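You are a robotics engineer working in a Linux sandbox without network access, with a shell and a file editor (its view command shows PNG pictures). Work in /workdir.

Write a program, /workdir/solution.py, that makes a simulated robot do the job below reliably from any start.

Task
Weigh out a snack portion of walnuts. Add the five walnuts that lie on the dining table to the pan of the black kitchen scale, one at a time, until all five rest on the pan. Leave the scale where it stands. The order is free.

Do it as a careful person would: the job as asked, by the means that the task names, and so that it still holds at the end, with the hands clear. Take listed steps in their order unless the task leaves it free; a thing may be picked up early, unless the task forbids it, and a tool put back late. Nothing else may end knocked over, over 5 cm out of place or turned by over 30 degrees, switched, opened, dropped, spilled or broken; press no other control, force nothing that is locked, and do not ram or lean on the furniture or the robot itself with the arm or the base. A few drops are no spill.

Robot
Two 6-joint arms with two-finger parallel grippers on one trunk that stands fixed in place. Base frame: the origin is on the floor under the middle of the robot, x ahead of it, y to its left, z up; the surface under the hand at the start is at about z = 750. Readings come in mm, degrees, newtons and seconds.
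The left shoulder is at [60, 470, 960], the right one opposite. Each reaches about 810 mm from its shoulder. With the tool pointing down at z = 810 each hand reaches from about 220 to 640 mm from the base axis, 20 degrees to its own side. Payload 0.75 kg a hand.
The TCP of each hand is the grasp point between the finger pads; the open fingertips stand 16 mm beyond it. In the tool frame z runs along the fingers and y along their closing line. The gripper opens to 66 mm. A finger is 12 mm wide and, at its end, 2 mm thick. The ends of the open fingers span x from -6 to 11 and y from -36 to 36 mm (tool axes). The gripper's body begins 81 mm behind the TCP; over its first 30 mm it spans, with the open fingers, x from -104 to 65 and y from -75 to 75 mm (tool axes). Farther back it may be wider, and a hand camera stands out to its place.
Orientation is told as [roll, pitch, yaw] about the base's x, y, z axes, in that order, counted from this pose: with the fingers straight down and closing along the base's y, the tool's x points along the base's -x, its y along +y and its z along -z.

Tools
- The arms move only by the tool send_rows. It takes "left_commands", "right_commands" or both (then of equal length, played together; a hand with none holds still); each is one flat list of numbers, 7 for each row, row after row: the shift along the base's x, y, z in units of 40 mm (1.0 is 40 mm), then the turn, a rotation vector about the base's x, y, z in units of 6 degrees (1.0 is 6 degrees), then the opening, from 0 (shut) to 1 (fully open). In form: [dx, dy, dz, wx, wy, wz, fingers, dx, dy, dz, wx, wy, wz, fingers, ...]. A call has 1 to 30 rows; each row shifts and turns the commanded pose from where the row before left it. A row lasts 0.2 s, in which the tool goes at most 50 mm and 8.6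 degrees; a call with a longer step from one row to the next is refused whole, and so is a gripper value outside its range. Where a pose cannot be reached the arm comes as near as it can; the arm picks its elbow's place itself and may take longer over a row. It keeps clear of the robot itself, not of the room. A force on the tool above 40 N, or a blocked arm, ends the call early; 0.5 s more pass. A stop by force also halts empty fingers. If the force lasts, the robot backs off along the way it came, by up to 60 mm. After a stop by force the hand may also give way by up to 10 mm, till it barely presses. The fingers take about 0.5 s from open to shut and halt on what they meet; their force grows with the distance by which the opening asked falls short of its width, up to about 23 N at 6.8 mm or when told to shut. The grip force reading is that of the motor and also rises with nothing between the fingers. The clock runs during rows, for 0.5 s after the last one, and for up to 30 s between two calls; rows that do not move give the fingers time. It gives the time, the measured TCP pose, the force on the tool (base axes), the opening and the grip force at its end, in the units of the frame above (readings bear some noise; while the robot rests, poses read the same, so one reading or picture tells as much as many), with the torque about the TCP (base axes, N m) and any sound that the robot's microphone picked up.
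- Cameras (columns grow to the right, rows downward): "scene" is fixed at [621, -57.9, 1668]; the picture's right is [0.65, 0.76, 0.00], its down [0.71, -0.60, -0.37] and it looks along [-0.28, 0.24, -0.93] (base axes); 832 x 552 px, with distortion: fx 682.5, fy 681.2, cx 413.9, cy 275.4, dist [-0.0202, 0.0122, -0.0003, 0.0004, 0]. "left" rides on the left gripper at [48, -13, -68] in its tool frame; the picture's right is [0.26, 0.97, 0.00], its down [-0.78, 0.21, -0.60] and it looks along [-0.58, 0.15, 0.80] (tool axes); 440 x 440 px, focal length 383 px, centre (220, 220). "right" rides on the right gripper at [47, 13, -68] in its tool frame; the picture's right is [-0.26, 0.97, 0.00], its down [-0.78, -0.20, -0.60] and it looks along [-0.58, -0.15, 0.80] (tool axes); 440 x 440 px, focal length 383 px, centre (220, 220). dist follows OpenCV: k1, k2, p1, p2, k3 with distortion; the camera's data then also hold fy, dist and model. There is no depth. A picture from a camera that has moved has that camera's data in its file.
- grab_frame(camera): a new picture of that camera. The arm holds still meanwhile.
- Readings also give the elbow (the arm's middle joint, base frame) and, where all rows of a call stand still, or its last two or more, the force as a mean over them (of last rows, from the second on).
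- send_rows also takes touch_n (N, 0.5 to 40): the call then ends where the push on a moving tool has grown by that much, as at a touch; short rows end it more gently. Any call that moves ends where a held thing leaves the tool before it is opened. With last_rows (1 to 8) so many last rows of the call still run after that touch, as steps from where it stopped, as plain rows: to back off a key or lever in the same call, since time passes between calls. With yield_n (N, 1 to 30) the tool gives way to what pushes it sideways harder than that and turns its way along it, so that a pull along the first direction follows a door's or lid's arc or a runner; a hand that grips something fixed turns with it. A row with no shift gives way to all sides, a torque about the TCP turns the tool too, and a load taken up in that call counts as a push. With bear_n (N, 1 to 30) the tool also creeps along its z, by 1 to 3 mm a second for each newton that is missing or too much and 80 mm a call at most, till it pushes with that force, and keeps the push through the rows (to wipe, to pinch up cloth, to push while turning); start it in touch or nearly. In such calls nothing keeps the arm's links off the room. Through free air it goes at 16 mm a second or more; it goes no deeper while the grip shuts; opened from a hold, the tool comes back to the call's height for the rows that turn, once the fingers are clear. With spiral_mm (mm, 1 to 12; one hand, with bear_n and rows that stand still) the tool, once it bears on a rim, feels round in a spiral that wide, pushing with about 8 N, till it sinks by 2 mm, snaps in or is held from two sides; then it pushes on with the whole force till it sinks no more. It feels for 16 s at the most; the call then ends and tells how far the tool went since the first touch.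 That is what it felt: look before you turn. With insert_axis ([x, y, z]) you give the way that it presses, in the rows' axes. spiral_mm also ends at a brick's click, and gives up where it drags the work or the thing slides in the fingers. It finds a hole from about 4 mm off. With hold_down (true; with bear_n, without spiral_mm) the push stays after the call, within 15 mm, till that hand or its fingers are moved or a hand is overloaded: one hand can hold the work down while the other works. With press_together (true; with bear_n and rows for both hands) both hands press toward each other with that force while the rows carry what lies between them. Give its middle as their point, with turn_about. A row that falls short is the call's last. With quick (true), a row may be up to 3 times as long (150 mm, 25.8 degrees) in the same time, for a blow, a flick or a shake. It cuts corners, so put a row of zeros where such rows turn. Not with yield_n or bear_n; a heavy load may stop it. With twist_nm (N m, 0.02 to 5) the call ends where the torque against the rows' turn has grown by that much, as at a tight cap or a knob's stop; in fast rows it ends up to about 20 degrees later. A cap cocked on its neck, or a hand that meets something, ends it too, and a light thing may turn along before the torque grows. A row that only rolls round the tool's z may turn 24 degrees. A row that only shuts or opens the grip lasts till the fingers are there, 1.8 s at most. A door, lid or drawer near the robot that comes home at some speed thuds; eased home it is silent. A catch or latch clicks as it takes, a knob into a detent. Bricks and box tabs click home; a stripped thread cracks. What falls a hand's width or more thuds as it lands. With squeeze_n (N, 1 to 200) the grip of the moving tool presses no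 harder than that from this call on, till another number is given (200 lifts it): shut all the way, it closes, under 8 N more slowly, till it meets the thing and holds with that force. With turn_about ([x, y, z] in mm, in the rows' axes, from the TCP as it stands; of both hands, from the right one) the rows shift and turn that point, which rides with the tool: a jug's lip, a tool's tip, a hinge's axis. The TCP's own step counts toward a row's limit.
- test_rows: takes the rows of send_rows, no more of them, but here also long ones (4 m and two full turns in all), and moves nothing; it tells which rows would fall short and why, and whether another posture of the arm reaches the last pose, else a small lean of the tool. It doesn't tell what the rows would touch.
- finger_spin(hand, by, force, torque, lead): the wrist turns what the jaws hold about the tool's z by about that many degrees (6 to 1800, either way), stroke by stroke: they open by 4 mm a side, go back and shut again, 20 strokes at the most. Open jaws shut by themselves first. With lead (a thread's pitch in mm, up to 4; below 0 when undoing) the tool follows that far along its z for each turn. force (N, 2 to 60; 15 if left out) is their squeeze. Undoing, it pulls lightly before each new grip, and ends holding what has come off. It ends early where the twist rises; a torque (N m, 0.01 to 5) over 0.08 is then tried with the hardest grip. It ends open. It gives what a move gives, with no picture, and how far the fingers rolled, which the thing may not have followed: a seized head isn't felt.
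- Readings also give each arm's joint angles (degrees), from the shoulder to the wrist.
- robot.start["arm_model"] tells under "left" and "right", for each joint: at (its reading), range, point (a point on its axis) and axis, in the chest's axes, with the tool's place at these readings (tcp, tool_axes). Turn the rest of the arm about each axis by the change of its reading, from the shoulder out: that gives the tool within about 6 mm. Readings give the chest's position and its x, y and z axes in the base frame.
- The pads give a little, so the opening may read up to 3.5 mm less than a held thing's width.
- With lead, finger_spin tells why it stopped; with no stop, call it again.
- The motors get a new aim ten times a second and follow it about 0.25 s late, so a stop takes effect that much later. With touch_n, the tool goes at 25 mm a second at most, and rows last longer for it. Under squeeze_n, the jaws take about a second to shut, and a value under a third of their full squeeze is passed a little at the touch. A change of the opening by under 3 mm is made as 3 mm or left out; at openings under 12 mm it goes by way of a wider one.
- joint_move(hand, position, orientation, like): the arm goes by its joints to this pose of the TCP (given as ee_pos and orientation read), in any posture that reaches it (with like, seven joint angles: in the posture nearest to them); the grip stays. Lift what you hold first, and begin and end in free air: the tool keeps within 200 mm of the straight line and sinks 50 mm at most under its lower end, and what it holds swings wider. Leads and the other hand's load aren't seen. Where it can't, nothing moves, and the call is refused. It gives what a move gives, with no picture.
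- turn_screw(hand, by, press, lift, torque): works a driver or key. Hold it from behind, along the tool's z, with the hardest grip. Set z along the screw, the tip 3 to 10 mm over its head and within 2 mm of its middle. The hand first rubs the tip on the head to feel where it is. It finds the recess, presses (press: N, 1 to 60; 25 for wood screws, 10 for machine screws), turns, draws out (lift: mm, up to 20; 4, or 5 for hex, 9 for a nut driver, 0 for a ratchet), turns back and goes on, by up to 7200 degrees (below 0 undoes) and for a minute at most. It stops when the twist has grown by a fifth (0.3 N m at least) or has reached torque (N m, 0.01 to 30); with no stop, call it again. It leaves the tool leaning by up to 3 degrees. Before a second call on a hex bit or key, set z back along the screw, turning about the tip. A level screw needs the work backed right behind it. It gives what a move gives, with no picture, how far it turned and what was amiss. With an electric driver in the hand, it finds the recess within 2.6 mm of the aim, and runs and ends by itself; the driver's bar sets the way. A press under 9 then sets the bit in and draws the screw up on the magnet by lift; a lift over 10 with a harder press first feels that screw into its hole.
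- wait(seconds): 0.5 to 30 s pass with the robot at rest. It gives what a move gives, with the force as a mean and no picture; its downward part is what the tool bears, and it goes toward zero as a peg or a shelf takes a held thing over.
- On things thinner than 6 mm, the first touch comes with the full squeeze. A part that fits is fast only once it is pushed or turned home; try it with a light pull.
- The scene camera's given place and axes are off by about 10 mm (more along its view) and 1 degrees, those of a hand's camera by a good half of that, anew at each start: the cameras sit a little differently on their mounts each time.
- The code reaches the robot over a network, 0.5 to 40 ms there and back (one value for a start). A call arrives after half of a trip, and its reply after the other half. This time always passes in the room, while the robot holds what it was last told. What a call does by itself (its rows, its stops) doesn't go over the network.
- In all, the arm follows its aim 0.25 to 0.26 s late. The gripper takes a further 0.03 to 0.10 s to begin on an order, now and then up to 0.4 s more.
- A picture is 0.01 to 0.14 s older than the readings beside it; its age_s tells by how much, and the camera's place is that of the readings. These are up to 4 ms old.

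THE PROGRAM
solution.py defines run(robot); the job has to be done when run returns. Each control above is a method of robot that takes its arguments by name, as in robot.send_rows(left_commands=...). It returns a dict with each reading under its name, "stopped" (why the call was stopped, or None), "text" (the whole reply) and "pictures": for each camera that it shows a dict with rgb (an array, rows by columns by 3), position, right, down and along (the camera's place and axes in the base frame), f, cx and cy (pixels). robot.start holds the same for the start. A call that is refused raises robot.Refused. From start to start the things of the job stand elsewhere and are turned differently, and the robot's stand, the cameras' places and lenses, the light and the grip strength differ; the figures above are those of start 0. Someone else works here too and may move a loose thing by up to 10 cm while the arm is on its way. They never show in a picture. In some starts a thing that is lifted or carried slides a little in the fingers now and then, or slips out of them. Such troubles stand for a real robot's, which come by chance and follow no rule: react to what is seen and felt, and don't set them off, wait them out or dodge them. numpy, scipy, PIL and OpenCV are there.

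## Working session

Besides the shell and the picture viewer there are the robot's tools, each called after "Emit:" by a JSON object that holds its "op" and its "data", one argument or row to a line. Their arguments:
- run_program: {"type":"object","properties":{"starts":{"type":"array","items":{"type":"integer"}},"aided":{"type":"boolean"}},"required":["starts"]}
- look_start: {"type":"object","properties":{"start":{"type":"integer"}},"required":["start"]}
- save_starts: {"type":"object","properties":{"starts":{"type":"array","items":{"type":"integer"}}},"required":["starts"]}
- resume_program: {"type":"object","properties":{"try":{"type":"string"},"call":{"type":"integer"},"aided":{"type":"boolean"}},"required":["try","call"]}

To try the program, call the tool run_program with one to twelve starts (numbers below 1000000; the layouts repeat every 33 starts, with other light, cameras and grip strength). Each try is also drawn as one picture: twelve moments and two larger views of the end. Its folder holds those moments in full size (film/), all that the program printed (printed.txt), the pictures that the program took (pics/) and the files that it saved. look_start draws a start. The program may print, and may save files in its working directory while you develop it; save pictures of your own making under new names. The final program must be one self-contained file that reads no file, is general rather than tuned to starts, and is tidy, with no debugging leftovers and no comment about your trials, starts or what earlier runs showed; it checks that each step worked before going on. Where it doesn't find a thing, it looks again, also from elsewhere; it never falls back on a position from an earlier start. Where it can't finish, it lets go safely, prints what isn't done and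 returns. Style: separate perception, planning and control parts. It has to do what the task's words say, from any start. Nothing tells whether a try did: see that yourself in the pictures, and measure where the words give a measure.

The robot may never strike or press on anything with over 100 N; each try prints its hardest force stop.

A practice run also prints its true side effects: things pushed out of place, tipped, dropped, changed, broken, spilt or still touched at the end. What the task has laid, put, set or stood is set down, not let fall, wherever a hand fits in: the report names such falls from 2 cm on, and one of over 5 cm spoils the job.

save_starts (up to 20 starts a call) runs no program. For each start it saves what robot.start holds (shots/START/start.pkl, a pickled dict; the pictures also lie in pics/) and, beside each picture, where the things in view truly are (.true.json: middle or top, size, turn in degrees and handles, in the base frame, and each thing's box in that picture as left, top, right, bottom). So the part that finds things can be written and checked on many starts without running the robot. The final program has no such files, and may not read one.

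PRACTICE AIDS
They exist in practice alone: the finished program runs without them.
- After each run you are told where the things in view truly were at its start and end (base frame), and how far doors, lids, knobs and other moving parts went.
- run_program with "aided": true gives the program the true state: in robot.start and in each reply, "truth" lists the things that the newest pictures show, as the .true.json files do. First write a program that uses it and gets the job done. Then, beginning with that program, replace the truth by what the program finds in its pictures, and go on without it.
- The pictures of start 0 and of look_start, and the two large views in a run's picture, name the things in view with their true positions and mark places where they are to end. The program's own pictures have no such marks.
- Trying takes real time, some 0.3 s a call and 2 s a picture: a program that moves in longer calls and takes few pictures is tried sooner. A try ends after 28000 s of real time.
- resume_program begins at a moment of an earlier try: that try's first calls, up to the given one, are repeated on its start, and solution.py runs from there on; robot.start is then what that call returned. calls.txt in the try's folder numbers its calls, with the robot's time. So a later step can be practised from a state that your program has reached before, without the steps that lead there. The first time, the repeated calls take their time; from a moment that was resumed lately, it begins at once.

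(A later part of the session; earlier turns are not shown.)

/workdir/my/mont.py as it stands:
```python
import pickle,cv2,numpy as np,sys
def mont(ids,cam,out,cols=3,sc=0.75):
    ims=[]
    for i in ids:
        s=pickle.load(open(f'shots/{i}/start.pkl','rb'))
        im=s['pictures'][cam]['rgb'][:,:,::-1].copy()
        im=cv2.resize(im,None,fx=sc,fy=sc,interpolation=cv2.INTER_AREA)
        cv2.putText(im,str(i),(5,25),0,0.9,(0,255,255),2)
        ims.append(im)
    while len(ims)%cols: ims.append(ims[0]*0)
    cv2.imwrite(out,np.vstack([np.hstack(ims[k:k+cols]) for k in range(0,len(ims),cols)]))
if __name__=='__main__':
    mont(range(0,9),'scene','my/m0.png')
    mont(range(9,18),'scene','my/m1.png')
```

View /workdir/my/m2.png

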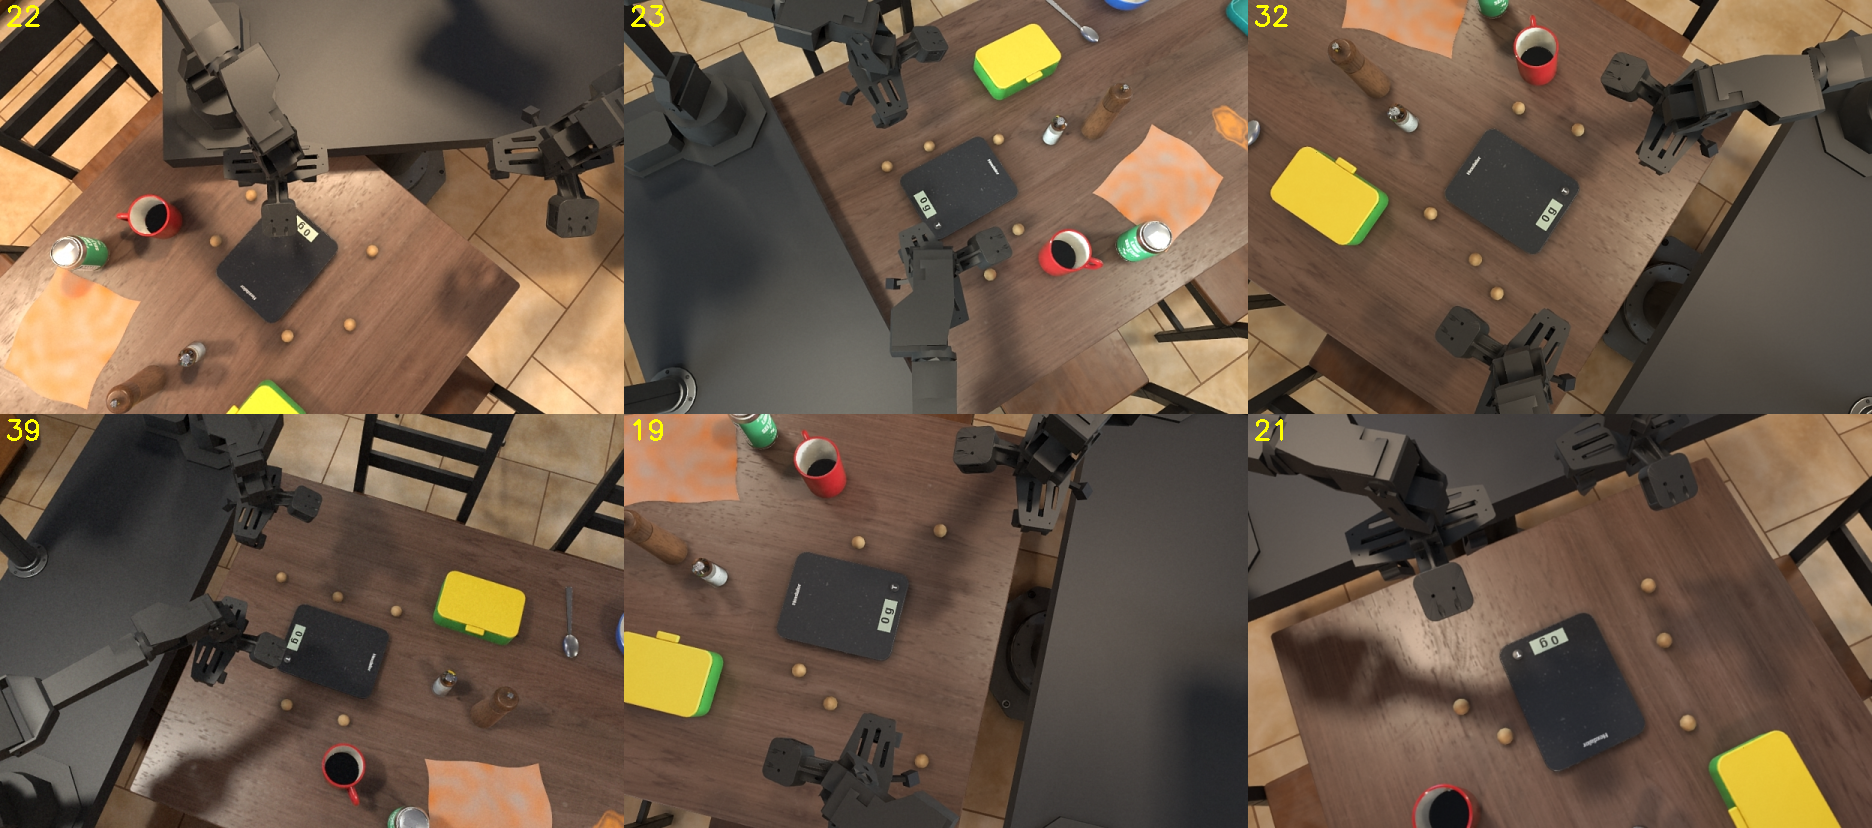

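```bash
cd /workdir; python3 -c "
import sys; sys.path.insert(0,'my')
from mont import *
mont(range(1,9),'left','my/m3.png',4,1.0)
mont(range(1,9),'right','my/m4.png',4,1.0)
"
```

```text
(no output)
```

View /workdir/my/m3.png

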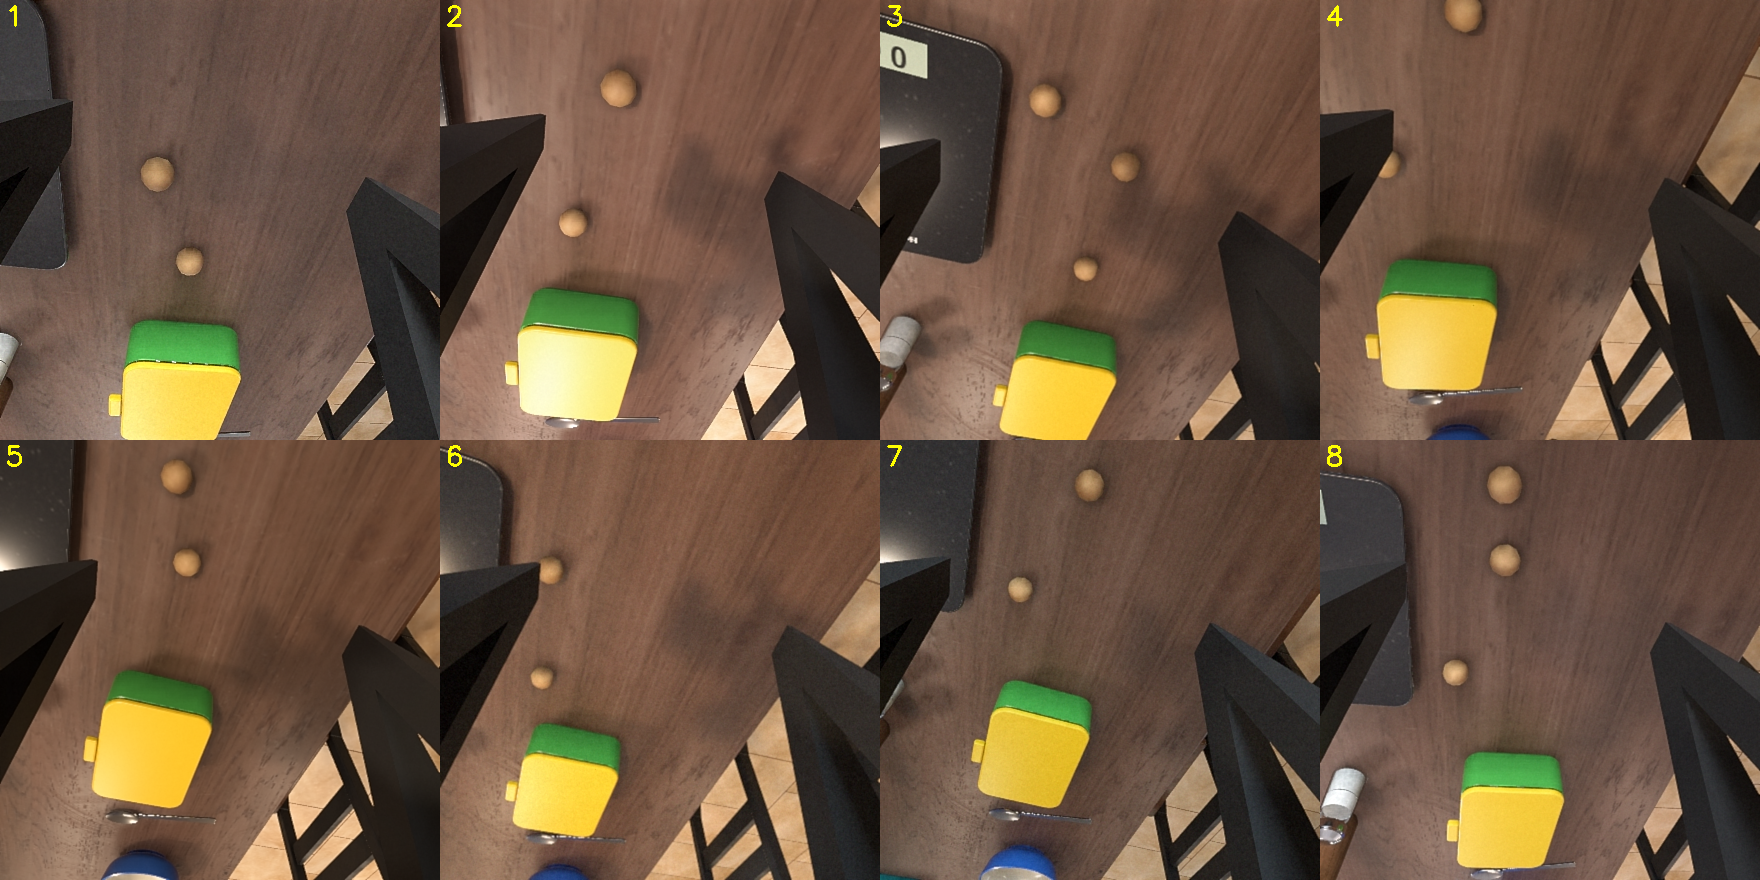

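View /workdir/my/m4.png

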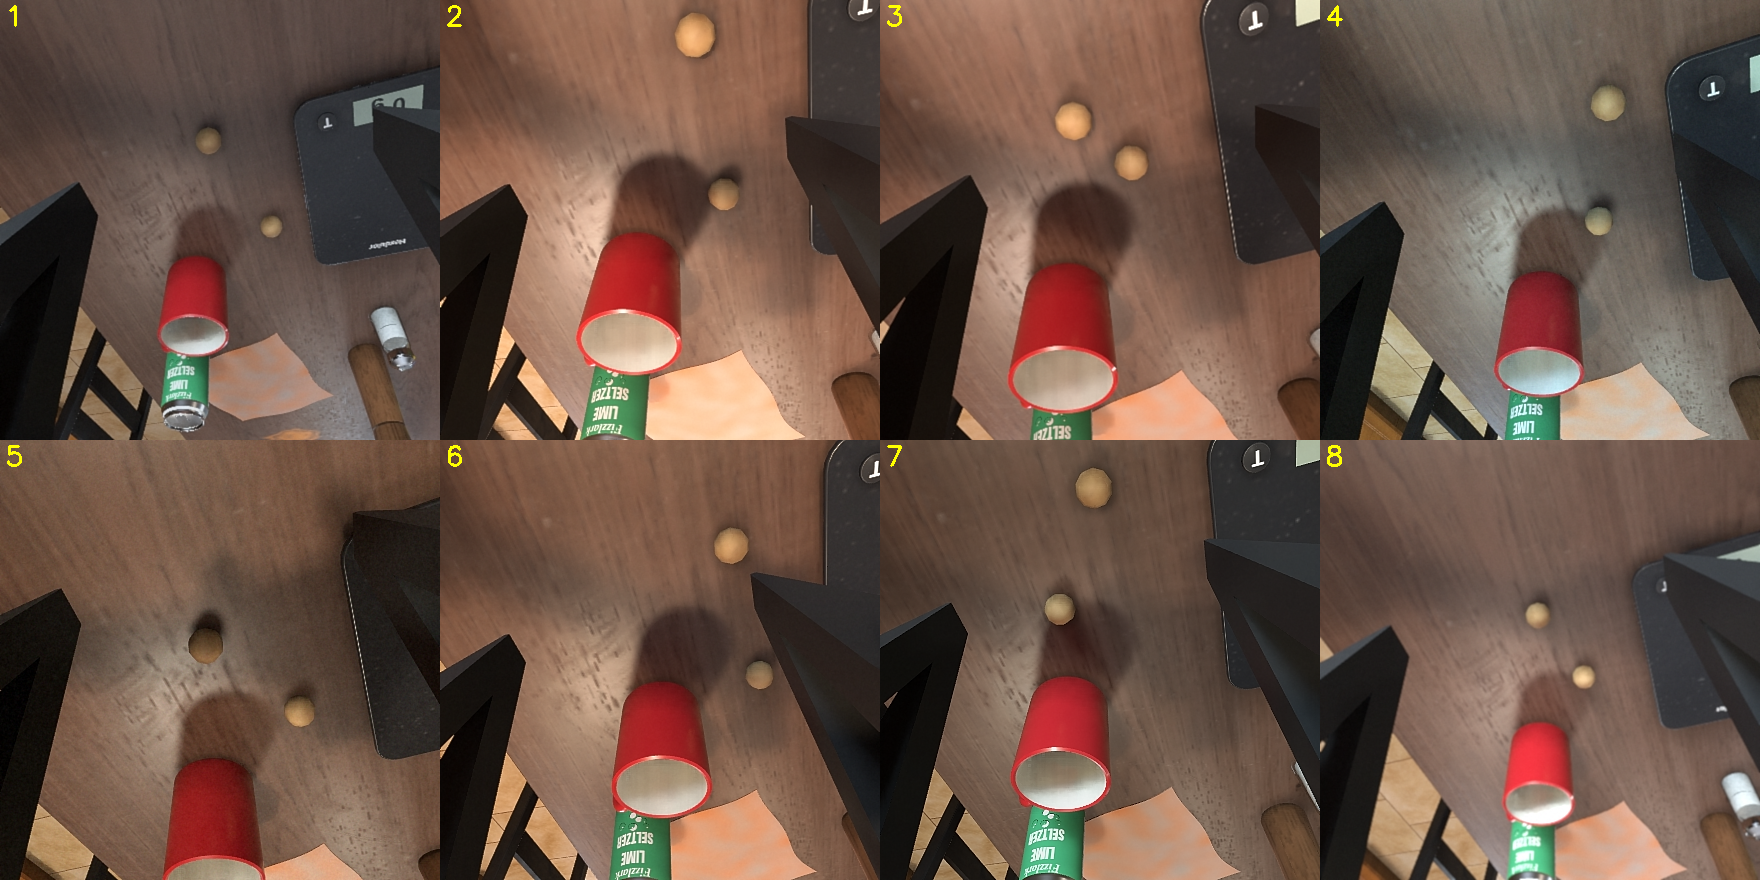

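```bash
cd /workdir; cat > solution.py <<'E'
import numpy as np, pickle
LOG=[]
def run(robot):
    def call(name,**k):
        r=getattr(robot,name)(**k)
        LOG.append((name,k,r))
        print(name,{a:(len(b) if isinstance(b,list) else b) for a,b in k.items()},'pics',list(r.get('pictures',{})))
        print('   ',r.get('time_s'),r.get('left_ee_pos'),r.get('left_orientation'),r.get('left_ft_force'),r.get('left_gripper_width'),r.get('left_grip_force'),r.get('stopped'))
        return r
    def mv(d,w=(0,0,0),g=1,n=4,still=0,**k):
        row=list(np.array(d)/40/n)+list(np.array(w)/6/n)+[g]
        return call('send_rows',left_commands=row*n+[0,0,0,0,0,0,g]*still,**k)
    LOG.append(('start',{},robot.start))
    r=mv((0,0,0)); print(r['text']); print(r.keys())
    r=call('grab_frame',camera='left'); print(r['text']); print(r.keys())
    r=call('test_rows',left_commands=[10,0,0,0,0,0,1]); print(r)
    mv((0,0,0),g=0.5); call('grab_frame',camera='left')
    mv((0,0,0),g=0.0); call('grab_frame',camera='left')
    mv((0,0,0),g=1.0)
    mv((50,-20,0))
    mv((0,0,-80)); call('grab_frame',camera='left')
    mv((0,0,0))
    mv((0,0,-60)); call('grab_frame',camera='left')
    mv((3,0,0)); mv((3,0,0)); mv((3,0,0)); mv((-3,0,0)); mv((-3,0,0)); mv((-3,0,0))
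    mv((0,3,0)); mv((0,3,0)); mv((0,3,0)); mv((0,-3,0)); mv((0,-3,0)); mv((0,-3,0))
    mv((0,0,3)); mv((0,0,3)); mv((0,0,3)); mv((0,0,-3)); mv((0,0,-3)); mv((0,0,-3))
    mv((0,0,-30)); call('grab_frame',camera='left')
    r=call('wait',seconds=2); print(r['text'])
    call('grab_frame',camera='scene')
    pickle.dump(LOG,open('log.pkl','wb'))
E
```

```text
(no output)
```

Emit:
{"op": "run_program", "data": {
  "starts": [0],
  "aided": true
}}

```text
start 0: the program ran to its end; ended at 39 s after 36 calls; force stops 0; side effects: none; picture: runs/003_start0/film.png
truly, at the start (base frame, mm): walnut middle [415.0, -47.0, 761.0], turned 171.0 degrees; kitchen scale pan top [518.0, 150.0, 768.0], turned -90.0 degrees; walnut middle [496.0, -45.0, 761.0], turned 117.0 degrees; walnut middle [657.0, 308.0, 761.0], turned 56.0 degrees; walnut middle [464.0, 337.0, 761.0], turned 32.0 degrees; walnut middle [387.0, 305.0, 761.0], turned -109.0 degrees; kitchen scale middle [500.0, 150.0, 759.0], turned -90.0 degrees; kitchen scale tare button middle [414.0, 95.0, 769.0], slid to -0.0 (shut 0.0, open 2.0); mug middle [612.0, -104.0, 798.0], turned -50.0 degrees; lunch box lid middle [780.0, 348.0, 804.0], turned to -0.0 degrees (shut 0.0, open 130.0); lunch box middle [780.0, 350.0, 775.0], turned 0.0 degrees; salt shaker middle [750.0, 150.0, 794.0], turned -90.0 degrees
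truly, at the end (base frame, mm): walnut middle [415.0, -47.0, 761.0], turned 171.0 degrees; kitchen scale pan top [518.0, 150.0, 768.0], turned -90.0 degrees; walnut middle [496.0, -45.0, 761.0], turned 117.0 degrees; walnut middle [657.0, 308.0, 761.0], turned 56.0 degrees; walnut middle [464.0, 337.0, 761.0], turned 32.0 degrees; walnut middle [387.0, 305.0, 761.0], turned -109.0 degrees; kitchen scale middle [500.0, 150.0, 759.0], turned -90.0 degrees; kitchen scale tare button middle [414.0, 95.0, 769.0], slid to -0.0 (shut 0.0, open 2.0); lunch box lid middle [780.0, 348.0, 804.0], turned to -0.0 degrees (shut 0.0, open 130.0); lunch box middle [780.0, 350.0, 775.0], turned 0.0 degrees; salt shaker middle [750.0, 150.0, 794.0], turned -90.0 degrees; mug middle [612.0, -104.0, 798.0], turned -50.0 degrees; pepper mill middle [850.0, 120.0, 840.0], turned -90.0 degrees
truly, parts that move: kitchen scale tare button slides from 0 (shut) to 2 (open) mm: -0 at the start, -0 to -0 on the way, -0 at the end; lunch box lid turns from 0 (shut) to 130 (open) degrees: -0 at the start, -0 to -0 on the way, -0 at the end
 -2.1] 65.9 0.0 None
send_rows {'left_commands': 28} pics []
    21.9 [462.8, 344.6, 852.3] [0.4, 1.3, -0.1] [11.4, -3.1, -1.8] 65.9 0.0 None
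send_rows {'left_commands': 28} pics []
    23.2 [461.7, 348.4, 850.4] [0.5, 1.5, 0.0] [12.9, -4.0, -2.6] 65.9 0.2 None
send_rows {'left_commands': 28} pics []
    24.5 [461.5, 348.1, 850.5] [0.5, 1.5, -0.1] [10.7, -2.8, -3.1] 65.9 0.1 None
send_rows {'left_commands': 28} pics []
    25.8 [460.7, 345.2, 851.1] [0.5, 1.4, -0.2] [3.0, -0.9, -5.0] 65.9 0.1 None
send_rows {'left_commands': 28} pics []
    27.1 [459.9, 341.7, 851.2] [0.5, 1.4, -0.2] [-2.2, 1.2, -3.4] 65.9 0.0 None
send_rows {'left_commands': 28} pics []
    28.4 [460.2, 341.7, 852.9] [0.5, 1.5, -0.2] [-3.6, 2.7, -8.1] 65.9 0.1 None
send_rows {'left_commands': 28} pics []
    29.7 [459.5, 341.7, 853.9] [0.6, 1.8, -0.2] [-2.2, 1.4, -8.5] 65.9 0.1 None
send_rows {'left_commands': 28} pics []
    31.1 [459.8, 341.8, 855.4] [0.7, 2.0, -0.2] [-0.3, 0.0, -9.3] 65.9 0.1 None
send_rows {'left_commands': 28} pics []
    32.4 [460.2, 341.7, 855.8] [0.6, 1.9, -0.2] [9.4, -3.3, -3.6] 65.9 0.1 None
send_rows {'left_commands': 28} pics []
    33.7 [461.3, 341.0, 856.0] [0.5, 1.5, -0.2] [10.4, -3.1, -2.7] 65.9 0.0 None
send_rows {'left_commands': 28} pics []
    35.0 [463.2, 340.8, 855.8] [0.3, 0.9, -0.2] [10.9, -4.0, 0.7] 65.9 0.2 None
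send_rows {'left_commands': 28} pics []
    36.3 [466.3, 339.4, 835.1] [0.0, -0.2, -0.2] [3.6, -0.5, 6.2] 65.9 0.0 None
grab_frame {'camera': 'left'} pics ['left']
    None None None None None None None
wait {'seconds': 2} pics []
    38.8 [465.6, 339.4, 834.0] [0.0, -0.1, -0.2] [1.2, 1.1, 4.8] 65.9 0.1 None
time_s: 38.8
left_ee_pos: [465.6, 339.4, 834.0]
left_orientation: [0.0, -0.1, -0.2]
left_ft_force: [1.2, 1.1, 4.8]
left_mean force: [1.04, 0.04, 5.24]
left_ft_torque: [0.07, 0.33, -0.04]
left_gripper_width: 65.9
left_grip_force: 0.1
left_joint angles: [17.8, 25.0, 0.0, 100.2, 0.0, 54.7, 17.6]
left_elbow: [232.1, 415.0, 1207.0]
right_ee_pos: [288.3, -31.0, 1043.0]
right_orientation: [-0.6, 0.3, 0.0]
right_ft_force: [0.2, -0.6, -0.1]
right_mean force: [0.03, -0.11, -0.29]
right_ft_torque: [-0.01, -0.03, -0.02]
right_gripper_width: 65.9
right_grip_force: 0.0
right_joint angles: [62.5, 30.1, 0.0, 49.6, 0.1, 100.9, 62.4]
right_elbow: [152.8, -291.0, 1190.0]
chest position: [-0.1, -0.0, 959.9]
chest axes: [[1.0, 0.0, 0.0], [0.0, 1.0, 0.0], [0.0, 0.0, 1.0]]
grab_frame {'camera': 'scene'} pics ['scene']
    None None None None None None None
```

```bash
cd /workdir; ls runs/003_start0 runs/003_start0/*/; cat runs/003_start0/printed.txt | cut -c1-250 | grep -v '^right_\|^chest' | head -100
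```

```text
runs/003_start0:
calls.txt
film
film.png
log.pkl
pics
printed.txt
solution.py

runs/003_start0/film/:
00_0s.png
01_6s.png
02_11s.png
03_11s.png
04_17s.png
05_22s.png
06_27s.png
07_32s.png
08_39s.png
09_39s.png
10_39s.png
11_39s.png

runs/003_start0/pics/:
000_left.json
000_left.png
000_right.json
000_right.png
000_scene.json
000_scene.png
002_left.json
002_left.png
005_left.json
005_left.png
007_left.json
007_left.png
012_left.json
012_left.png
016_left.json
016_left.png
040_left.json
040_left.png
043_scene.json
043_scene.png
send_rows {'left_commands': 28} pics []
    1.3 [415.1, 359.4, 999.1] [0.2, 0.5, -0.2] [2.4, -0.1, 1.4] 65.9 0.1 None
time_s: 1.3
left_ee_pos: [415.1, 359.4, 999.1]
left_orientation: [0.2, 0.5, -0.2]
left_ft_force: [2.4, -0.1, 1.4]
left_mean force: [2.59, -0.12, 1.44]
left_ft_torque: [0.02, 0.21, 0.04]
left_gripper_width: 65.9
left_grip_force: 0.1
left_joint angles: [17.3, 3.8, 0.0, 97.1, 0.0, 79.7, 17.1]
left_elbow: [136.1, 446.2, 1255.0]
left joints allow a turn about the tool's z of: [190.0, -150.0]
dict_keys(['stopped', 'text', 'time_s', 'left_ee_pos', 'left_orientation', 'left_ft_force', 'left_mean force', 'left_ft_torque', 'left_gripper_width', 'left_grip_force', 'left_joint angles', 'left_elbow', 'right_ee_pos', 'right_orientation', 'right_f
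grab_frame {'camera': 'left'} pics ['left']
    None None None None None None None
taken
dict_keys(['stopped', 'text', 'taken', 'truth', 'pictures'])
test_rows {'left_commands': 7} pics []
    None None None None None None None
{'stopped': None, 'text': 'left hand would fall short: row 1 (row 1: the arm is stretched; short by 211.0 mm and 0.0 degrees; no clear posture reaches the last pose from here)', 'left hand would fall short': 'row 1 (row 1: the arm is stretched; short
send_rows {'left_commands': 28} pics []
    2.9 [415.2, 359.4, 999.1] [0.2, 0.5, -0.2] [-1.5, 0.6, -0.9] 33.0 0.0 None
grab_frame {'camera': 'left'} pics ['left']
    None None None None None None None
send_rows {'left_commands': 28} pics []
    4.4 [415.2, 359.4, 999.1] [0.2, 0.5, -0.1] [0.3, 0.1, 1.8] 0.0 18.2 None
grab_frame {'camera': 'left'} pics ['left']
    None None None None None None None
send_rows {'left_commands': 28} pics []
    6.1 [415.1, 359.4, 999.1] [0.2, 0.5, -0.2] [-0.2, 0.8, 0.4] 65.9 0.1 None
send_rows {'left_commands': 28} pics []
    7.4 [463.6, 341.2, 1000.6] [0.0, 0.1, -0.2] [-15.7, 5.9, -6.5] 65.9 0.0 None
send_rows {'left_commands': 28} pics []
    8.8 [465.4, 340.7, 926.1] [-0.1, -0.2, -0.2] [2.4, -0.3, 6.2] 65.9 0.1 None
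grab_frame {'camera': 'left'} pics ['left']
    None None None None None None None
send_rows {'left_commands': 28} pics []
    10.1 [464.5, 340.1, 924.6] [0.0, -0.1, -0.2] [2.0, 0.4, 6.2] 65.9 0.0 None
send_rows {'left_commands': 28} pics []
    11.4 [466.6, 339.0, 866.8] [-0.1, -0.2, -0.2] [3.0, -1.4, 4.8] 65.9 0.1 None
grab_frame {'camera': 'left'} pics ['left']
    None None None None None None None
send_rows {'left_commands': 28} pics []
    12.7 [466.7, 339.0, 863.9] [0.0, 0.0, -0.2] [-7.5, 1.4, 2.5] 65.9 0.1 None
send_rows {'left_commands': 28} pics []
    14.0 [467.4, 340.2, 861.3] [0.1, 0.2, -0.1] [-14.4, 4.2, 0.1] 65.9 0.1 None
send_rows {'left_commands': 28} pics []
    15.3 [471.9, 338.9, 861.7] [0.0, 0.0, -0.1] [-15.0, 3.9, -0.6] 65.9 0.0 None
send_rows {'left_commands': 28} pics []
    16.6 [472.0, 339.1, 861.5] [0.0, 0.1, -0.1] [3.4, -1.0, 3.3] 65.9 0.0 None
send_rows {'left_commands': 28} pics []
    18.0 [467.5, 340.7, 857.9] [0.3, 0.8, -0.1] [9.8, -2.4, 1.5] 65.9 0.0 None
send_rows {'left_commands': 28} pics []
    19.3 [462.9, 340.8, 853.3] [0.4, 1.2, -0.2] [12.2, -4.5, -0.7] 65.9 0.2 None
send_rows {'left_commands': 28} pics []
    20.6 [462.4, 343.1, 852.3] [0.4, 1.3, -0.1] [10.0, -3.6, -2.1] 65.9 0.0 None
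send_rows {'left_commands': 28} pics []
    21.9 [462.8, 344.6, 852.3] [0.4, 1.3, -0.1] [11.4, -3.1, -1.8] 65.9 0.0 None
send_rows {'left_commands': 28} pics []
    23.2 [461.7, 348.4, 850.4] [0.5, 1.5, 0.0] [12.9, -4.0, -2.6] 65.9 0.2 None
send_rows {'left_commands': 28} pics []
    24.5 [461.5, 348.1, 850.5] [0.5, 1.5, -0.1] [10.7, -2.8, -3.1] 65.9 0.1 None
send_rows {'left_commands': 28} pics []
    25.8 [460.7, 345.2, 851.1] [0.5, 1.4, -0.2] [3.0, -0.9, -5.0] 65.9 0.1 None
send_rows {'left_commands': 28} pics []
    27.1 [459.9, 341.7, 851.2] [0.5, 1.4, -0.2] [-2.2, 1.2, -3.4] 65.9 0.0 None
send_rows {'left_commands': 28} pics []
    28.4 [460.2, 341.7, 852.9] [0.5, 1.5, -0.2] [-3.6, 2.7, -8.1] 65.9 0.1 None
send_rows {'left_commands': 28} pics []
    29.7 [459.5, 341.7, 853.9] [0.6, 1.8, -0.2] [-2.2, 1.4, -8.5] 65.9 0.1 None
send_rows {'left_commands': 28} pics []
    31.1 [459.8, 341.8, 855.4] [0.7, 2.0, -0.2] [-0.3, 0.0, -9.3] 65.9 0.1 None
send_rows {'left_commands': 28} pics []
    32.4 [460.2, 341.7, 855.8] [0.6, 1.9, -0.2] [9.4, -3.3, -3.6] 65.9 0.1 None
send_rows {'left_commands': 28} pics []
    33.7 [461.3, 341.0, 856.0] [0.5, 1.5, -0.2] [10.4, -3.1, -2.7] 65.9 0.0 None
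send_rows {'left_commands': 28} pics []
    35.0 [463.2, 340.8, 855.8] [0.3, 0.9, -0.2] [10.9, -4.0, 0.7] 65.9 0.2 None
send_rows {'left_commands': 28} pics []
    36.3 [466.3, 339.4, 835.1] [0.0, -0.2, -0.2] [3.6, -0.5, 6.2] 65.9 0.0 None
grab_frame {'camera': 'left'} pics ['left']
    None None None None None None None
wait {'seconds': 2} pics []
    38.8 [465.6, 339.4, 834.0] [0.0, -0.1, -0.2] [1.2, 1.1, 4.8] 65.9 0.1 None
time_s: 38.8
left_ee_pos: [465.6, 339.4, 834.0]
left_orientation: [0.0, -0.1, -0.2]
left_ft_force: [1.2, 1.1, 4.8]
left_mean force: [1.04, 0.04, 5.24]
left_ft_torque: [0.07, 0.33, -0.04]
left_gripper_width: 65.9
left_grip_force: 0.1
left_joint angles: [17.8, 25.0, 0.0, 100.2, 0.0, 54.7, 17.6]
left_elbow: [232.1, 415.0, 1207.0]
grab_frame {'camera': 'scene'} pics ['scene']
    None None None None None None None
```

```bash
cd /workdir; python3 -c "
import cv2,numpy as np
f=['002','005','007','012','016','040']
im=[cv2.imread(f'runs/003_start0/pics/{a}_left.png') for a in f]
cv2.imwrite('my/a.png',np.vstack([np.hstack(im[:3]),np.hstack(im[3:])]))
"
```

```text
(no output)
```

View /workdir/my/a.png

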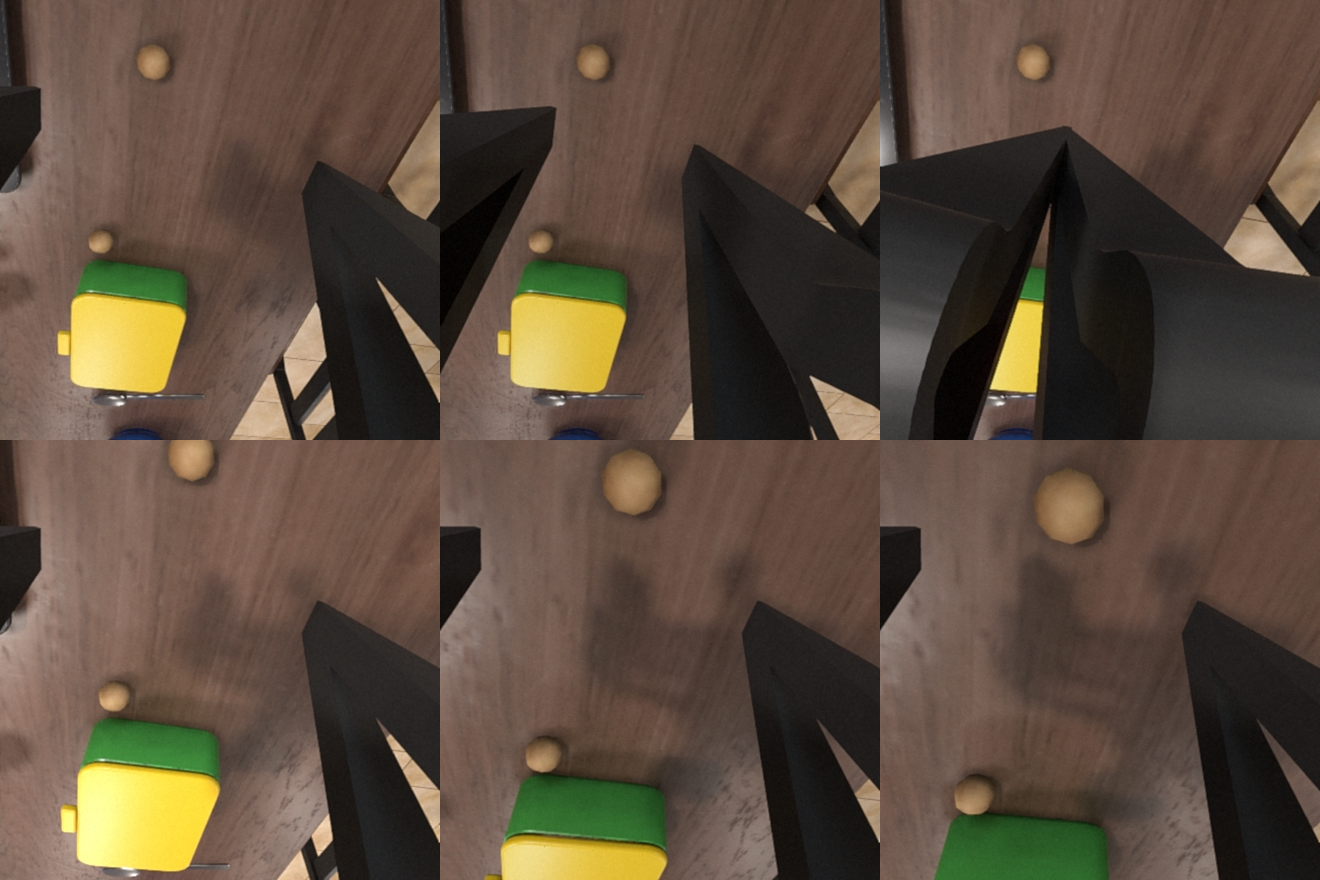

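View /workdir/runs/003_start0/film.png

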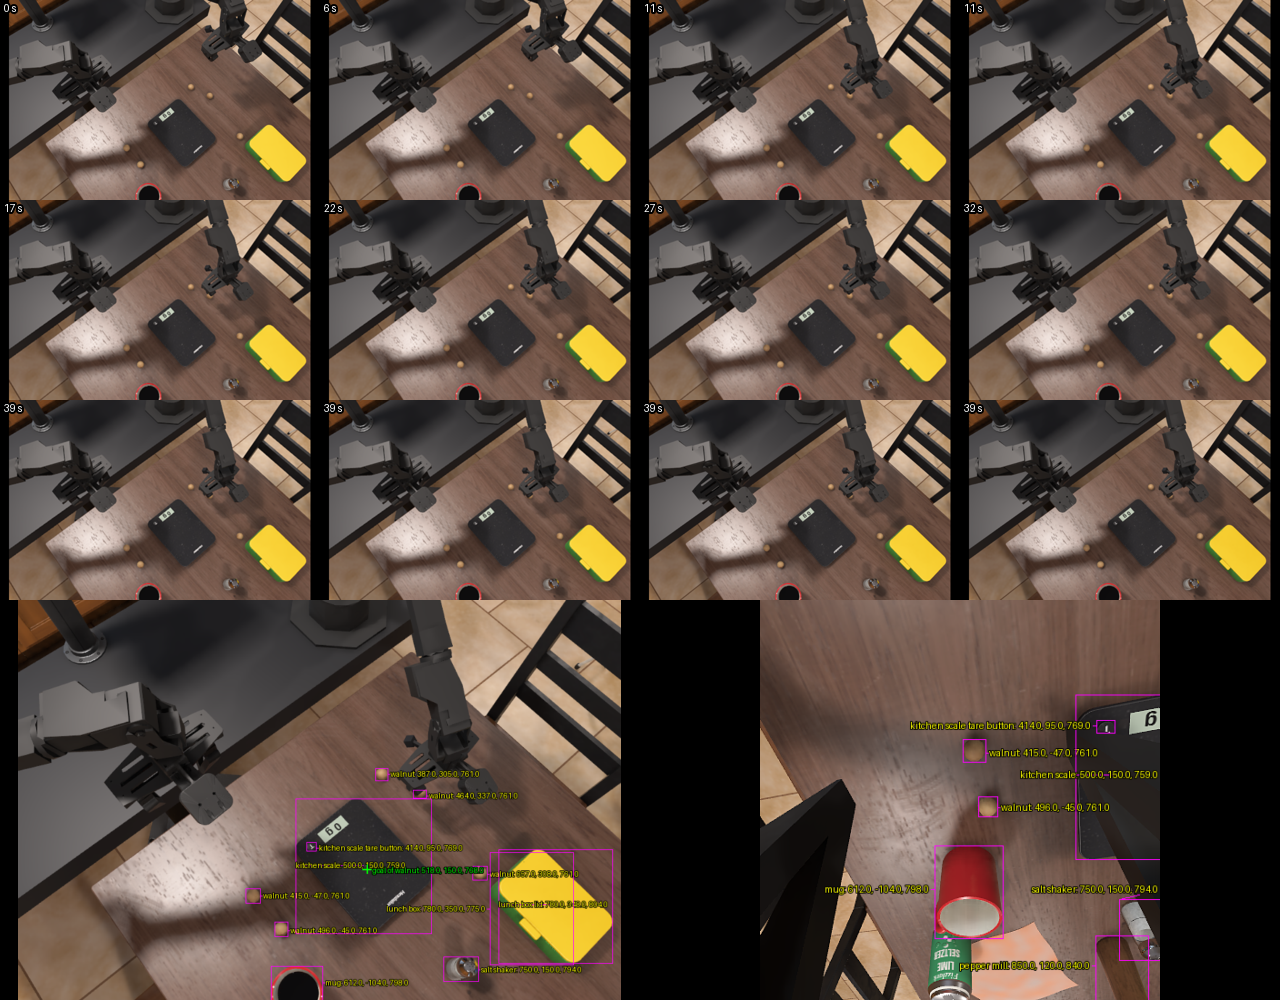

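```bash
cd /workdir; cat > my/kin.py <<'E'
import numpy as np
from scipy.spatial.transform import Rotation as Rot
from scipy.optimize import least_squares
DOWN=np.diag([-1.,1,-1])
def R_of(o): return Rot.from_euler('xyz',o,degrees=True).as_matrix()@DOWN
J=[0,1,3,4,5,6]
class Kin:
    def __init__(s,m,chest):
        s.q0=np.array(m['at'])[J]; s.pt=np.array(m['point'])[J]+chest; s.ax=np.array(m['axis'])[J]; s.ax/=np.linalg.norm(s.ax,axis=1)[:,None]
        s.p0=np.array(m['tcp'])+chest; s.R0=Rot.from_matrix(np.array(m['tool_axes']).T).as_matrix()
    def fk(s,q):
        R=np.eye(3);t=np.zeros(3)
        for a,p,d in zip(s.ax,s.pt,np.radians(q-s.q0)):
            r=Rot.from_rotvec(a*d).as_matrix()
            t=t+R@(p-r@p); R=R@r
        return R@s.p0+t,R@s.R0
    def ik(s,p,R,q):
        def f(q):
            a,b=s.fk(q); return np.r_[a-p,200*Rot.from_matrix(b@R.T).as_rotvec()]
        return least_squares(f,q).x
E
cat > my/an1.py <<'E'
import pickle,sys; sys.path.insert(0,'my')
from kin import *
np.set_printoptions(precision=2,suppress=True,linewidth=200)
L=pickle.load(open('runs/003_start0/log.pkl','rb'))
s=L[0][2]; K=Kin(s['arm_model']['left'],np.array([0,0,960.]))
p=np.array(s['left_ee_pos']);R=R_of(s['left_orientation'])
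print(R, K.R0)
for n,k,r in L[1:]:
    if n=='send_rows':
        d=np.array(k['left_commands']).reshape(-1,7)[:,:3].sum(0)*40; p=p+d
        q=np.array(r['left_joint angles'])[J]
        qc=K.ik(p,R,q)
        print(d,'err',np.array(r['left_ee_pos'])-p,'dq',q-qc,'fk',K.fk(q)[0]-r['left_ee_pos'],q)
print(L[2][2]['truth'])
E
python3 my/an1.py
```

```text
[[-1.    0.   -0.01]
 [ 0.    1.    0.  ]
 [ 0.01  0.   -1.  ]] [[-1.    0.   -0.01]
 [ 0.    1.    0.  ]
 [ 0.01  0.   -1.  ]]
[0. 0. 0.] err [-0.2  0.1 -0.1] dq [-0.03 -0.02  0.08  0.03 -0.03  0.02] fk [-0.02  0.04 -0.16] [17.3  3.8 97.1  0.  79.7 17.1]
[0. 0. 0.] err [-0.1  0.1 -0.1] dq [-0.03 -0.02  0.08  0.03 -0.03  0.02] fk [-0.12  0.04 -0.16] [17.3  3.8 97.1  0.  79.7 17.1]
[0. 0. 0.] err [-0.1  0.1 -0.1] dq [-0.03 -0.02  0.08  0.03 -0.03  0.02] fk [-0.12  0.04 -0.16] [17.3  3.8 97.1  0.  79.7 17.1]
[0. 0. 0.] err [-0.2  0.1 -0.1] dq [-0.03 -0.02  0.08  0.03 -0.03  0.02] fk [-0.02  0.04 -0.16] [17.3  3.8 97.1  0.  79.7 17.1]
[ 50. -20.   0.] err [-1.7  1.9  1.4] dq [-0.19 -0.76  0.91  0.02 -0.53 -0.24] fk [-0.25  0.11 -0.49] [17.7 13.2 84.2  0.  82.8 17.4]
[  0.   0. -80.] err [0.1 1.4 6.9] dq [-0.19 -0.94  0.11  0.03  0.16 -0.14] fk [-0.18  0.02 -0.43] [17.7 16.8 93.6  0.  69.5 17.5]
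[0. 0. 0.] err [-0.8  0.8  5.4] dq [-0.09 -0.94  0.31  0.03 -0.04 -0.14] fk [0.14 0.02 0.09] [17.8 16.8 93.8  0.  69.3 17.5]
[  0.   0. -60.] err [ 1.3 -0.3  7.6] dq [-0.09 -0.92 -0.14  0.03  0.39 -0.05] fk [-0.08  0.52 -0.11] [17.8 21.8 98.2  0.  59.9 17.6]
[3. 0. 0.] err [-1.6 -0.3  4.7] dq [ 0.03 -0.98  0.62  0.03 -0.22  0.07] fk [ 0.18  0.4  -0.19] [17.8 22.2 98.2  0.  59.6 17.6]
[3. 0. 0.] err [-3.9  0.9  2.1] dq [ 0.05 -1.04  1.2   0.03 -0.53  0.19] fk [ 0.23 -0.26  0.32] [17.7 22.6 98.   0.  59.6 17.6]
[3. 0. 0.] err [-2.4 -0.4  2.5] dq [ 0.07 -0.8   0.88  0.03 -0.55  0.21] fk [ 0.25  0.4  -0.37] [17.6 23.3 96.9  0.  59.9 17.5]
[-3.  0.  0.] err [ 0.7 -0.2  2.3] dq [-0.05 -0.34  0.1   0.03 -0.23  0.09] fk [ 0.15  0.2  -0.17] [17.6 23.3 96.9  0.  59.9 17.5]
[-3.  0.  0.] err [-0.8  1.4 -1.3] dq [-0.17  0.12  0.12  0.03 -0.02 -0.03] fk [ 0.29 -0.02 -0.16] [17.6 23.3 97.7  0.  59.8 17.5]
[-3.  0.  0.] err [-2.4  1.5 -5.9] dq [-0.09  0.58  0.46  0.03 -0.31 -0.05] fk [-0.09 -0.09 -0.44] [17.8 23.3 98.8  0.  59.2 17.6]
[0. 3. 0.] err [-2.9  0.8 -6.9] dq [-0.01  0.63  0.41  0.03 -0.32  0.13] fk [ 0.39 -0.06  0.42] [17.5 23.2 99.   0.  59.1 17.4]
[0. 3. 0.] err [-2.5 -0.7 -6.9] dq [ 0.18  0.77  0.28  0.04 -0.22  0.31] fk [-0.17  0.03 -0.01] [17.3 23.2 99.1  0.  59.1 17.2]
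[0. 3. 0.] err [-3.6  0.1 -8.8] dq [ 0.16  0.91  0.44  0.04 -0.33  0.3 ] fk [ 0.05 -0.43  0.14] [16.9 23.2 99.5  0.  58.9 16.8]
[ 0. -3.  0.] err [-3.8  2.8 -8.7] dq [-0.22  0.77  0.68  0.04 -0.42 -0.09] fk [ 0.25 -0.13  0.04] [16.9 23.2 99.5  0.  58.9 16.8]
[ 0. -3.  0.] err [-4.6  2.9 -8.1] dq [-0.21  0.53  0.91  0.03 -0.52 -0.27] fk [ 0.37 -0.09  0.17] [17.3 23.1 99.5  0.  58.9 17. ]
[ 0. -3.  0.] err [-5.4  2.4 -8. ] dq [-0.09  0.38  1.16  0.03 -0.61 -0.15] fk [ 0.07 -0.08  0.07] [17.8 23.1 99.5  0.  58.9 17.5]
[0. 0. 3.] err [-5.1  2.4 -9.3] dq [-0.09  0.67  1.05  0.03 -0.59 -0.05] fk [-0.09 -0.13 -0.28] [17.8 23.1 99.2  0.  59.4 17.6]
[0. 0. 3.] err [ -5.8   2.4 -11.3] dq [-0.09  0.95  1.04  0.03 -0.57 -0.05] fk [ 0.14  0.02 -0.36] [17.8 23.1 99.   0.  59.9 17.6]
[0. 0. 3.] err [ -5.5   2.5 -12.8] dq [-0.09  1.13  0.94  0.03 -0.55 -0.05] fk [ 0.15 -0.17  0.23] [17.8 23.  98.7  0.  60.4 17.6]
[ 0.  0. -3.] err [-5.1  2.4 -9.4] dq [-0.09  0.85  0.74  0.03 -0.07 -0.05] fk [-0.25 -0.07 -0.17] [17.8 23.  98.7  0.  60.4 17.6]
[ 0.  0. -3.] err [-4.   1.7 -6.2] dq [-0.09  0.47  0.55  0.03  0.01 -0.05] fk [0.15 0.15 0.32] [17.8 22.9 98.7  0.  60.  17.6]
[ 0.  0. -3.] err [-2.1  1.5 -3.4] dq [-0.09  0.18  0.46  0.03 -0.11 -0.05] fk [-0.36 -0.1   0.03] [17.8 22.9 98.8  0.  59.4 17.6]
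[  0.   0. -30.] err [1.  0.1 5.9] dq [-0.09 -0.91  0.18  0.03 -0.05 -0.05] fk [0.13 0.15 0.12] [ 17.8  24.9 100.1   0.   54.8  17.6]
[{'name': 'walnut', 'centre': [415.0, -47.0, 761.0], 'size': [26.0, 26.0, 22.0], 'yaw': 171.0, 'tilt': 0, 'foot_top_z': [750.0, 772.0]}, {'name': 'kitchen scale pan', 'top': [518.0, 150.0, 768.0], 'size': [146.0, 140.0], 'yaw': -90.0}, {'name': 'walnut', 'centre': [496.0, -45.0, 761.0], 'size': [26.0, 26.0, 22.0], 'yaw': 117.0, 'tilt': 0, 'foot_top_z': [750.0, 772.0]}, {'name': 'walnut', 'centre': [657.0, 308.0, 761.0], 'size': [26.0, 26.0, 22.0], 'yaw': 56.0, 'tilt': 0, 'foot_top_z': [750.0, 772.0]}, {'name': 'walnut', 'centre': [464.0, 337.0, 761.0], 'size': [26.0, 26.0, 22.0], 'yaw': 32.0, 'tilt': 0, 'foot_top_z': [750.0, 772.0]}, {'name': 'walnut', 'centre': [387.0, 305.0, 761.0], 'size': [26.0, 26.0, 22.0], 'yaw': -109.0, 'tilt': 0, 'foot_top_z': [750.0, 772.0]}, {'name': 'kitchen scale', 'centre': [500.0, 150.0, 759.0], 'size': [170.0, 220.0, 18.0], 'yaw': -90.0, 'tilt': 0, 'foot_top_z': [750.0, 768.0]}, {'name': 'kitchen scale tare button', 'centre': [414.0, 95.0, 769.0], 'handles': [[414.0, 95.0, 771.0]], 'moves': 'slides', 'axis': [0.0, 0.0, -1.0], 'now': -0.0, 'shut_open': [0.0, 2.0]}, {'name': 'mug', 'centre': [612.0, -104.0, 798.0], 'size': [119.0, 80.0, 95.0], 'yaw': -50.0, 'tilt': 0, 'foot_top_z': [750.0, 845.0], 'handles': [[646.0, -145.0, 804.0]]}, {'name': 'lunch box lid', 'centre': [780.0, 348.0, 804.0], 'handles': [[780.0, 281.0, 804.0]], 'moves': 'turns', 'axis': [-1.0, 0.0, 0.0], 'pivot': [780.0, 410.0, 808.0], 'now': -0.0, 'shut_open': [0.0, 130.0]}, {'name': 'lunch box', 'centre': [780.0, 350.0, 775.0], 'size': [180.0, 120.0, 50.0], 'yaw': 0.0, 'tilt': 0, 'foot_top_z': [750.0, 800.0]}, {'name': 'salt shaker', 'centre':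 [750.0, 150.0, 794.0], 'size': [42.0, 42.0, 88.0], 'yaw': -90.0, 'tilt': 0, 'foot_top_z': [750.0, 838.0]}]
```

```bash
cd /workdir; cat >> my/kin.py <<'E'
def jac(K,q):
    p,R=K.fk(q); M=np.zeros((6,6))
    for j in range(6):
        d=np.zeros(6); d[j]=0.01
        a,b=K.fk(q+d); M[:,j]=np.r_[(a-p)/1000,Rot.from_matrix(b@R.T).as_rotvec()]/np.radians(0.01)
    return M
E
cat > my/an1.py <<'E'
import pickle,sys; sys.path.insert(0,'my')
from kin import *
np.set_printoptions(precision=2,suppress=True,linewidth=200)
L=pickle.load(open('runs/003_start0/log.pkl','rb'))
s=L[0][2]; K=Kin(s['arm_model']['left'],np.array([0,0,960.]))
p=np.array(s['left_ee_pos']);R=R_of(s['left_orientation'])
A=[];B=[]
for n,k,r in L[1:]:
    if n=='send_rows':
        d=np.array(k['left_commands']).reshape(-1,7)[:,:3].sum(0)*40; p=p+d
        q=np.array(r['left_joint angles'])[J]
        qc=K.ik(p,R,q)
        tau=jac(K,q).T@np.r_[r['left_ft_force'],r['left_ft_torque']]
        A.append(q-qc);B.append(tau)
        print('dq',q-qc,'tau',tau)
A=np.array(A);B=np.array(B)
for j in range(6):
    c=np.polyfit(B[:,j],A[:,j],1); print(j,c,np.std(A[:,j]-np.polyval(c,B[:,j])))
E
python3 my/an1.py
```

```text
dq [-0.03 -0.02  0.08  0.03 -0.03  0.02] tau [-0.27 -0.22 -0.8  -0.07 -0.25  0.04]
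dq [-0.03 -0.02  0.08  0.03 -0.03  0.02] tau [-0.07  0.19  0.59  0.01  0.24  0.02]
dq [-0.03 -0.02  0.08  0.03 -0.03  0.02] tau [-0.09 -0.46 -0.39 -0.01  0.16  0.02]
dq [-0.03 -0.02  0.08  0.03 -0.03  0.02] tau [-0.25 -0.27 -0.11 -0.09 -0.01 -0.01]
dq [-0.19 -0.76  0.91  0.02 -0.53 -0.24] tau [-0.33  1.64  5.49 -0.15  2.9  -0.03]
dq [-0.19 -0.94  0.11  0.03  0.16 -0.14] tau [-0.16 -2.31 -2.06 -0.09 -0.07 -0.03]
dq [-0.09 -0.94  0.31  0.03 -0.04 -0.14] tau [-0.42 -2.26 -1.85 -0.13  0.08  0.  ]
dq [-0.09 -0.92 -0.14  0.03  0.39 -0.05] tau [ 0.15 -1.96 -2.    0.15 -0.26  0.03]
dq [ 0.03 -0.98  0.62  0.03 -0.22  0.07] tau [ 0.36 -0.4   1.96  0.26  1.45  0.05]
dq [ 0.05 -1.04  1.2   0.03 -0.53  0.19] tau [0.12 1.28 5.11 0.12 2.85 0.04]
dq [ 0.07 -0.8   0.88  0.03 -0.55  0.21] tau [0.26 1.34 5.14 0.23 2.65 0.09]
dq [-0.05 -0.34  0.1   0.03 -0.23  0.09] tau [-0.06 -1.6  -1.92  0.03 -0.53  0.03]
dq [-0.17  0.12  0.12  0.03 -0.02 -0.03] tau [-0.31 -1.21 -3.49 -0.08 -1.54  0.02]
dq [-0.09  0.58  0.46  0.03 -0.31 -0.05] tau [ 0.23 -0.64 -4.04  0.12 -2.14 -0.  ]
dq [-0.01  0.63  0.41  0.03 -0.32  0.13] tau [ 0.1   0.08 -2.96  0.15 -1.8   0.08]
dq [ 0.18  0.77  0.28  0.04 -0.22  0.31] tau [-0.26 -0.11 -3.4   0.01 -1.96  0.08]
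dq [ 0.16  0.91  0.44  0.04 -0.33  0.3 ] tau [-0.01 -0.06 -3.92  0.06 -2.38  0.04]
dq [-0.22  0.77  0.68  0.04 -0.42 -0.09] tau [-0.18  0.25 -3.08 -0.07 -2.07  0.  ]
dq [-0.21  0.53  0.91  0.03 -0.52 -0.27] tau [-0.01  1.73  0.08  0.01 -0.68 -0.  ]
dq [-0.09  0.38  1.16  0.03 -0.61 -0.15] tau [-0.21  1.65  1.68 -0.06  0.43  0.01]
dq [-0.09  0.67  1.05  0.03 -0.59 -0.05] tau [-0.59  3.43  3.11 -0.25  0.37 -0.03]
dq [-0.09  0.95  1.04  0.03 -0.57 -0.05] tau [-0.25  3.36  2.53 -0.11 -0.04 -0.03]
dq [-0.09  1.13  0.94  0.03 -0.55 -0.05] tau [ 0.05  3.44  1.92  0.04 -0.5  -0.01]
dq [-0.09  0.85  0.74  0.03 -0.07 -0.05] tau [ 0.11  0.93 -2.2   0.07 -1.55 -0.  ]
dq [-0.09  0.47  0.55  0.03  0.01 -0.05] tau [-0.11  0.43 -2.78 -0.02 -1.77  0.01]
dq [-0.09  0.18  0.46  0.03 -0.11 -0.05] tau [ 0.22 -1.04 -3.86  0.07 -1.85 -0.02]
dq [-0.09 -0.91  0.18  0.03 -0.05 -0.05] tau [-0.27 -2.64 -2.41 -0.1  -0.27  0.  ]
0 [ 0.12 -0.05] 0.0939136342427141
1 [0.23 0.01] 0.6007027511387816
2 [0.08 0.55] 0.30126942121512895
3 [0.01 0.03] 0.0036298311388873105
4 [-0.05 -0.25] 0.247970569148388
5 [ 3.22 -0.05] 0.08995790174960883
```

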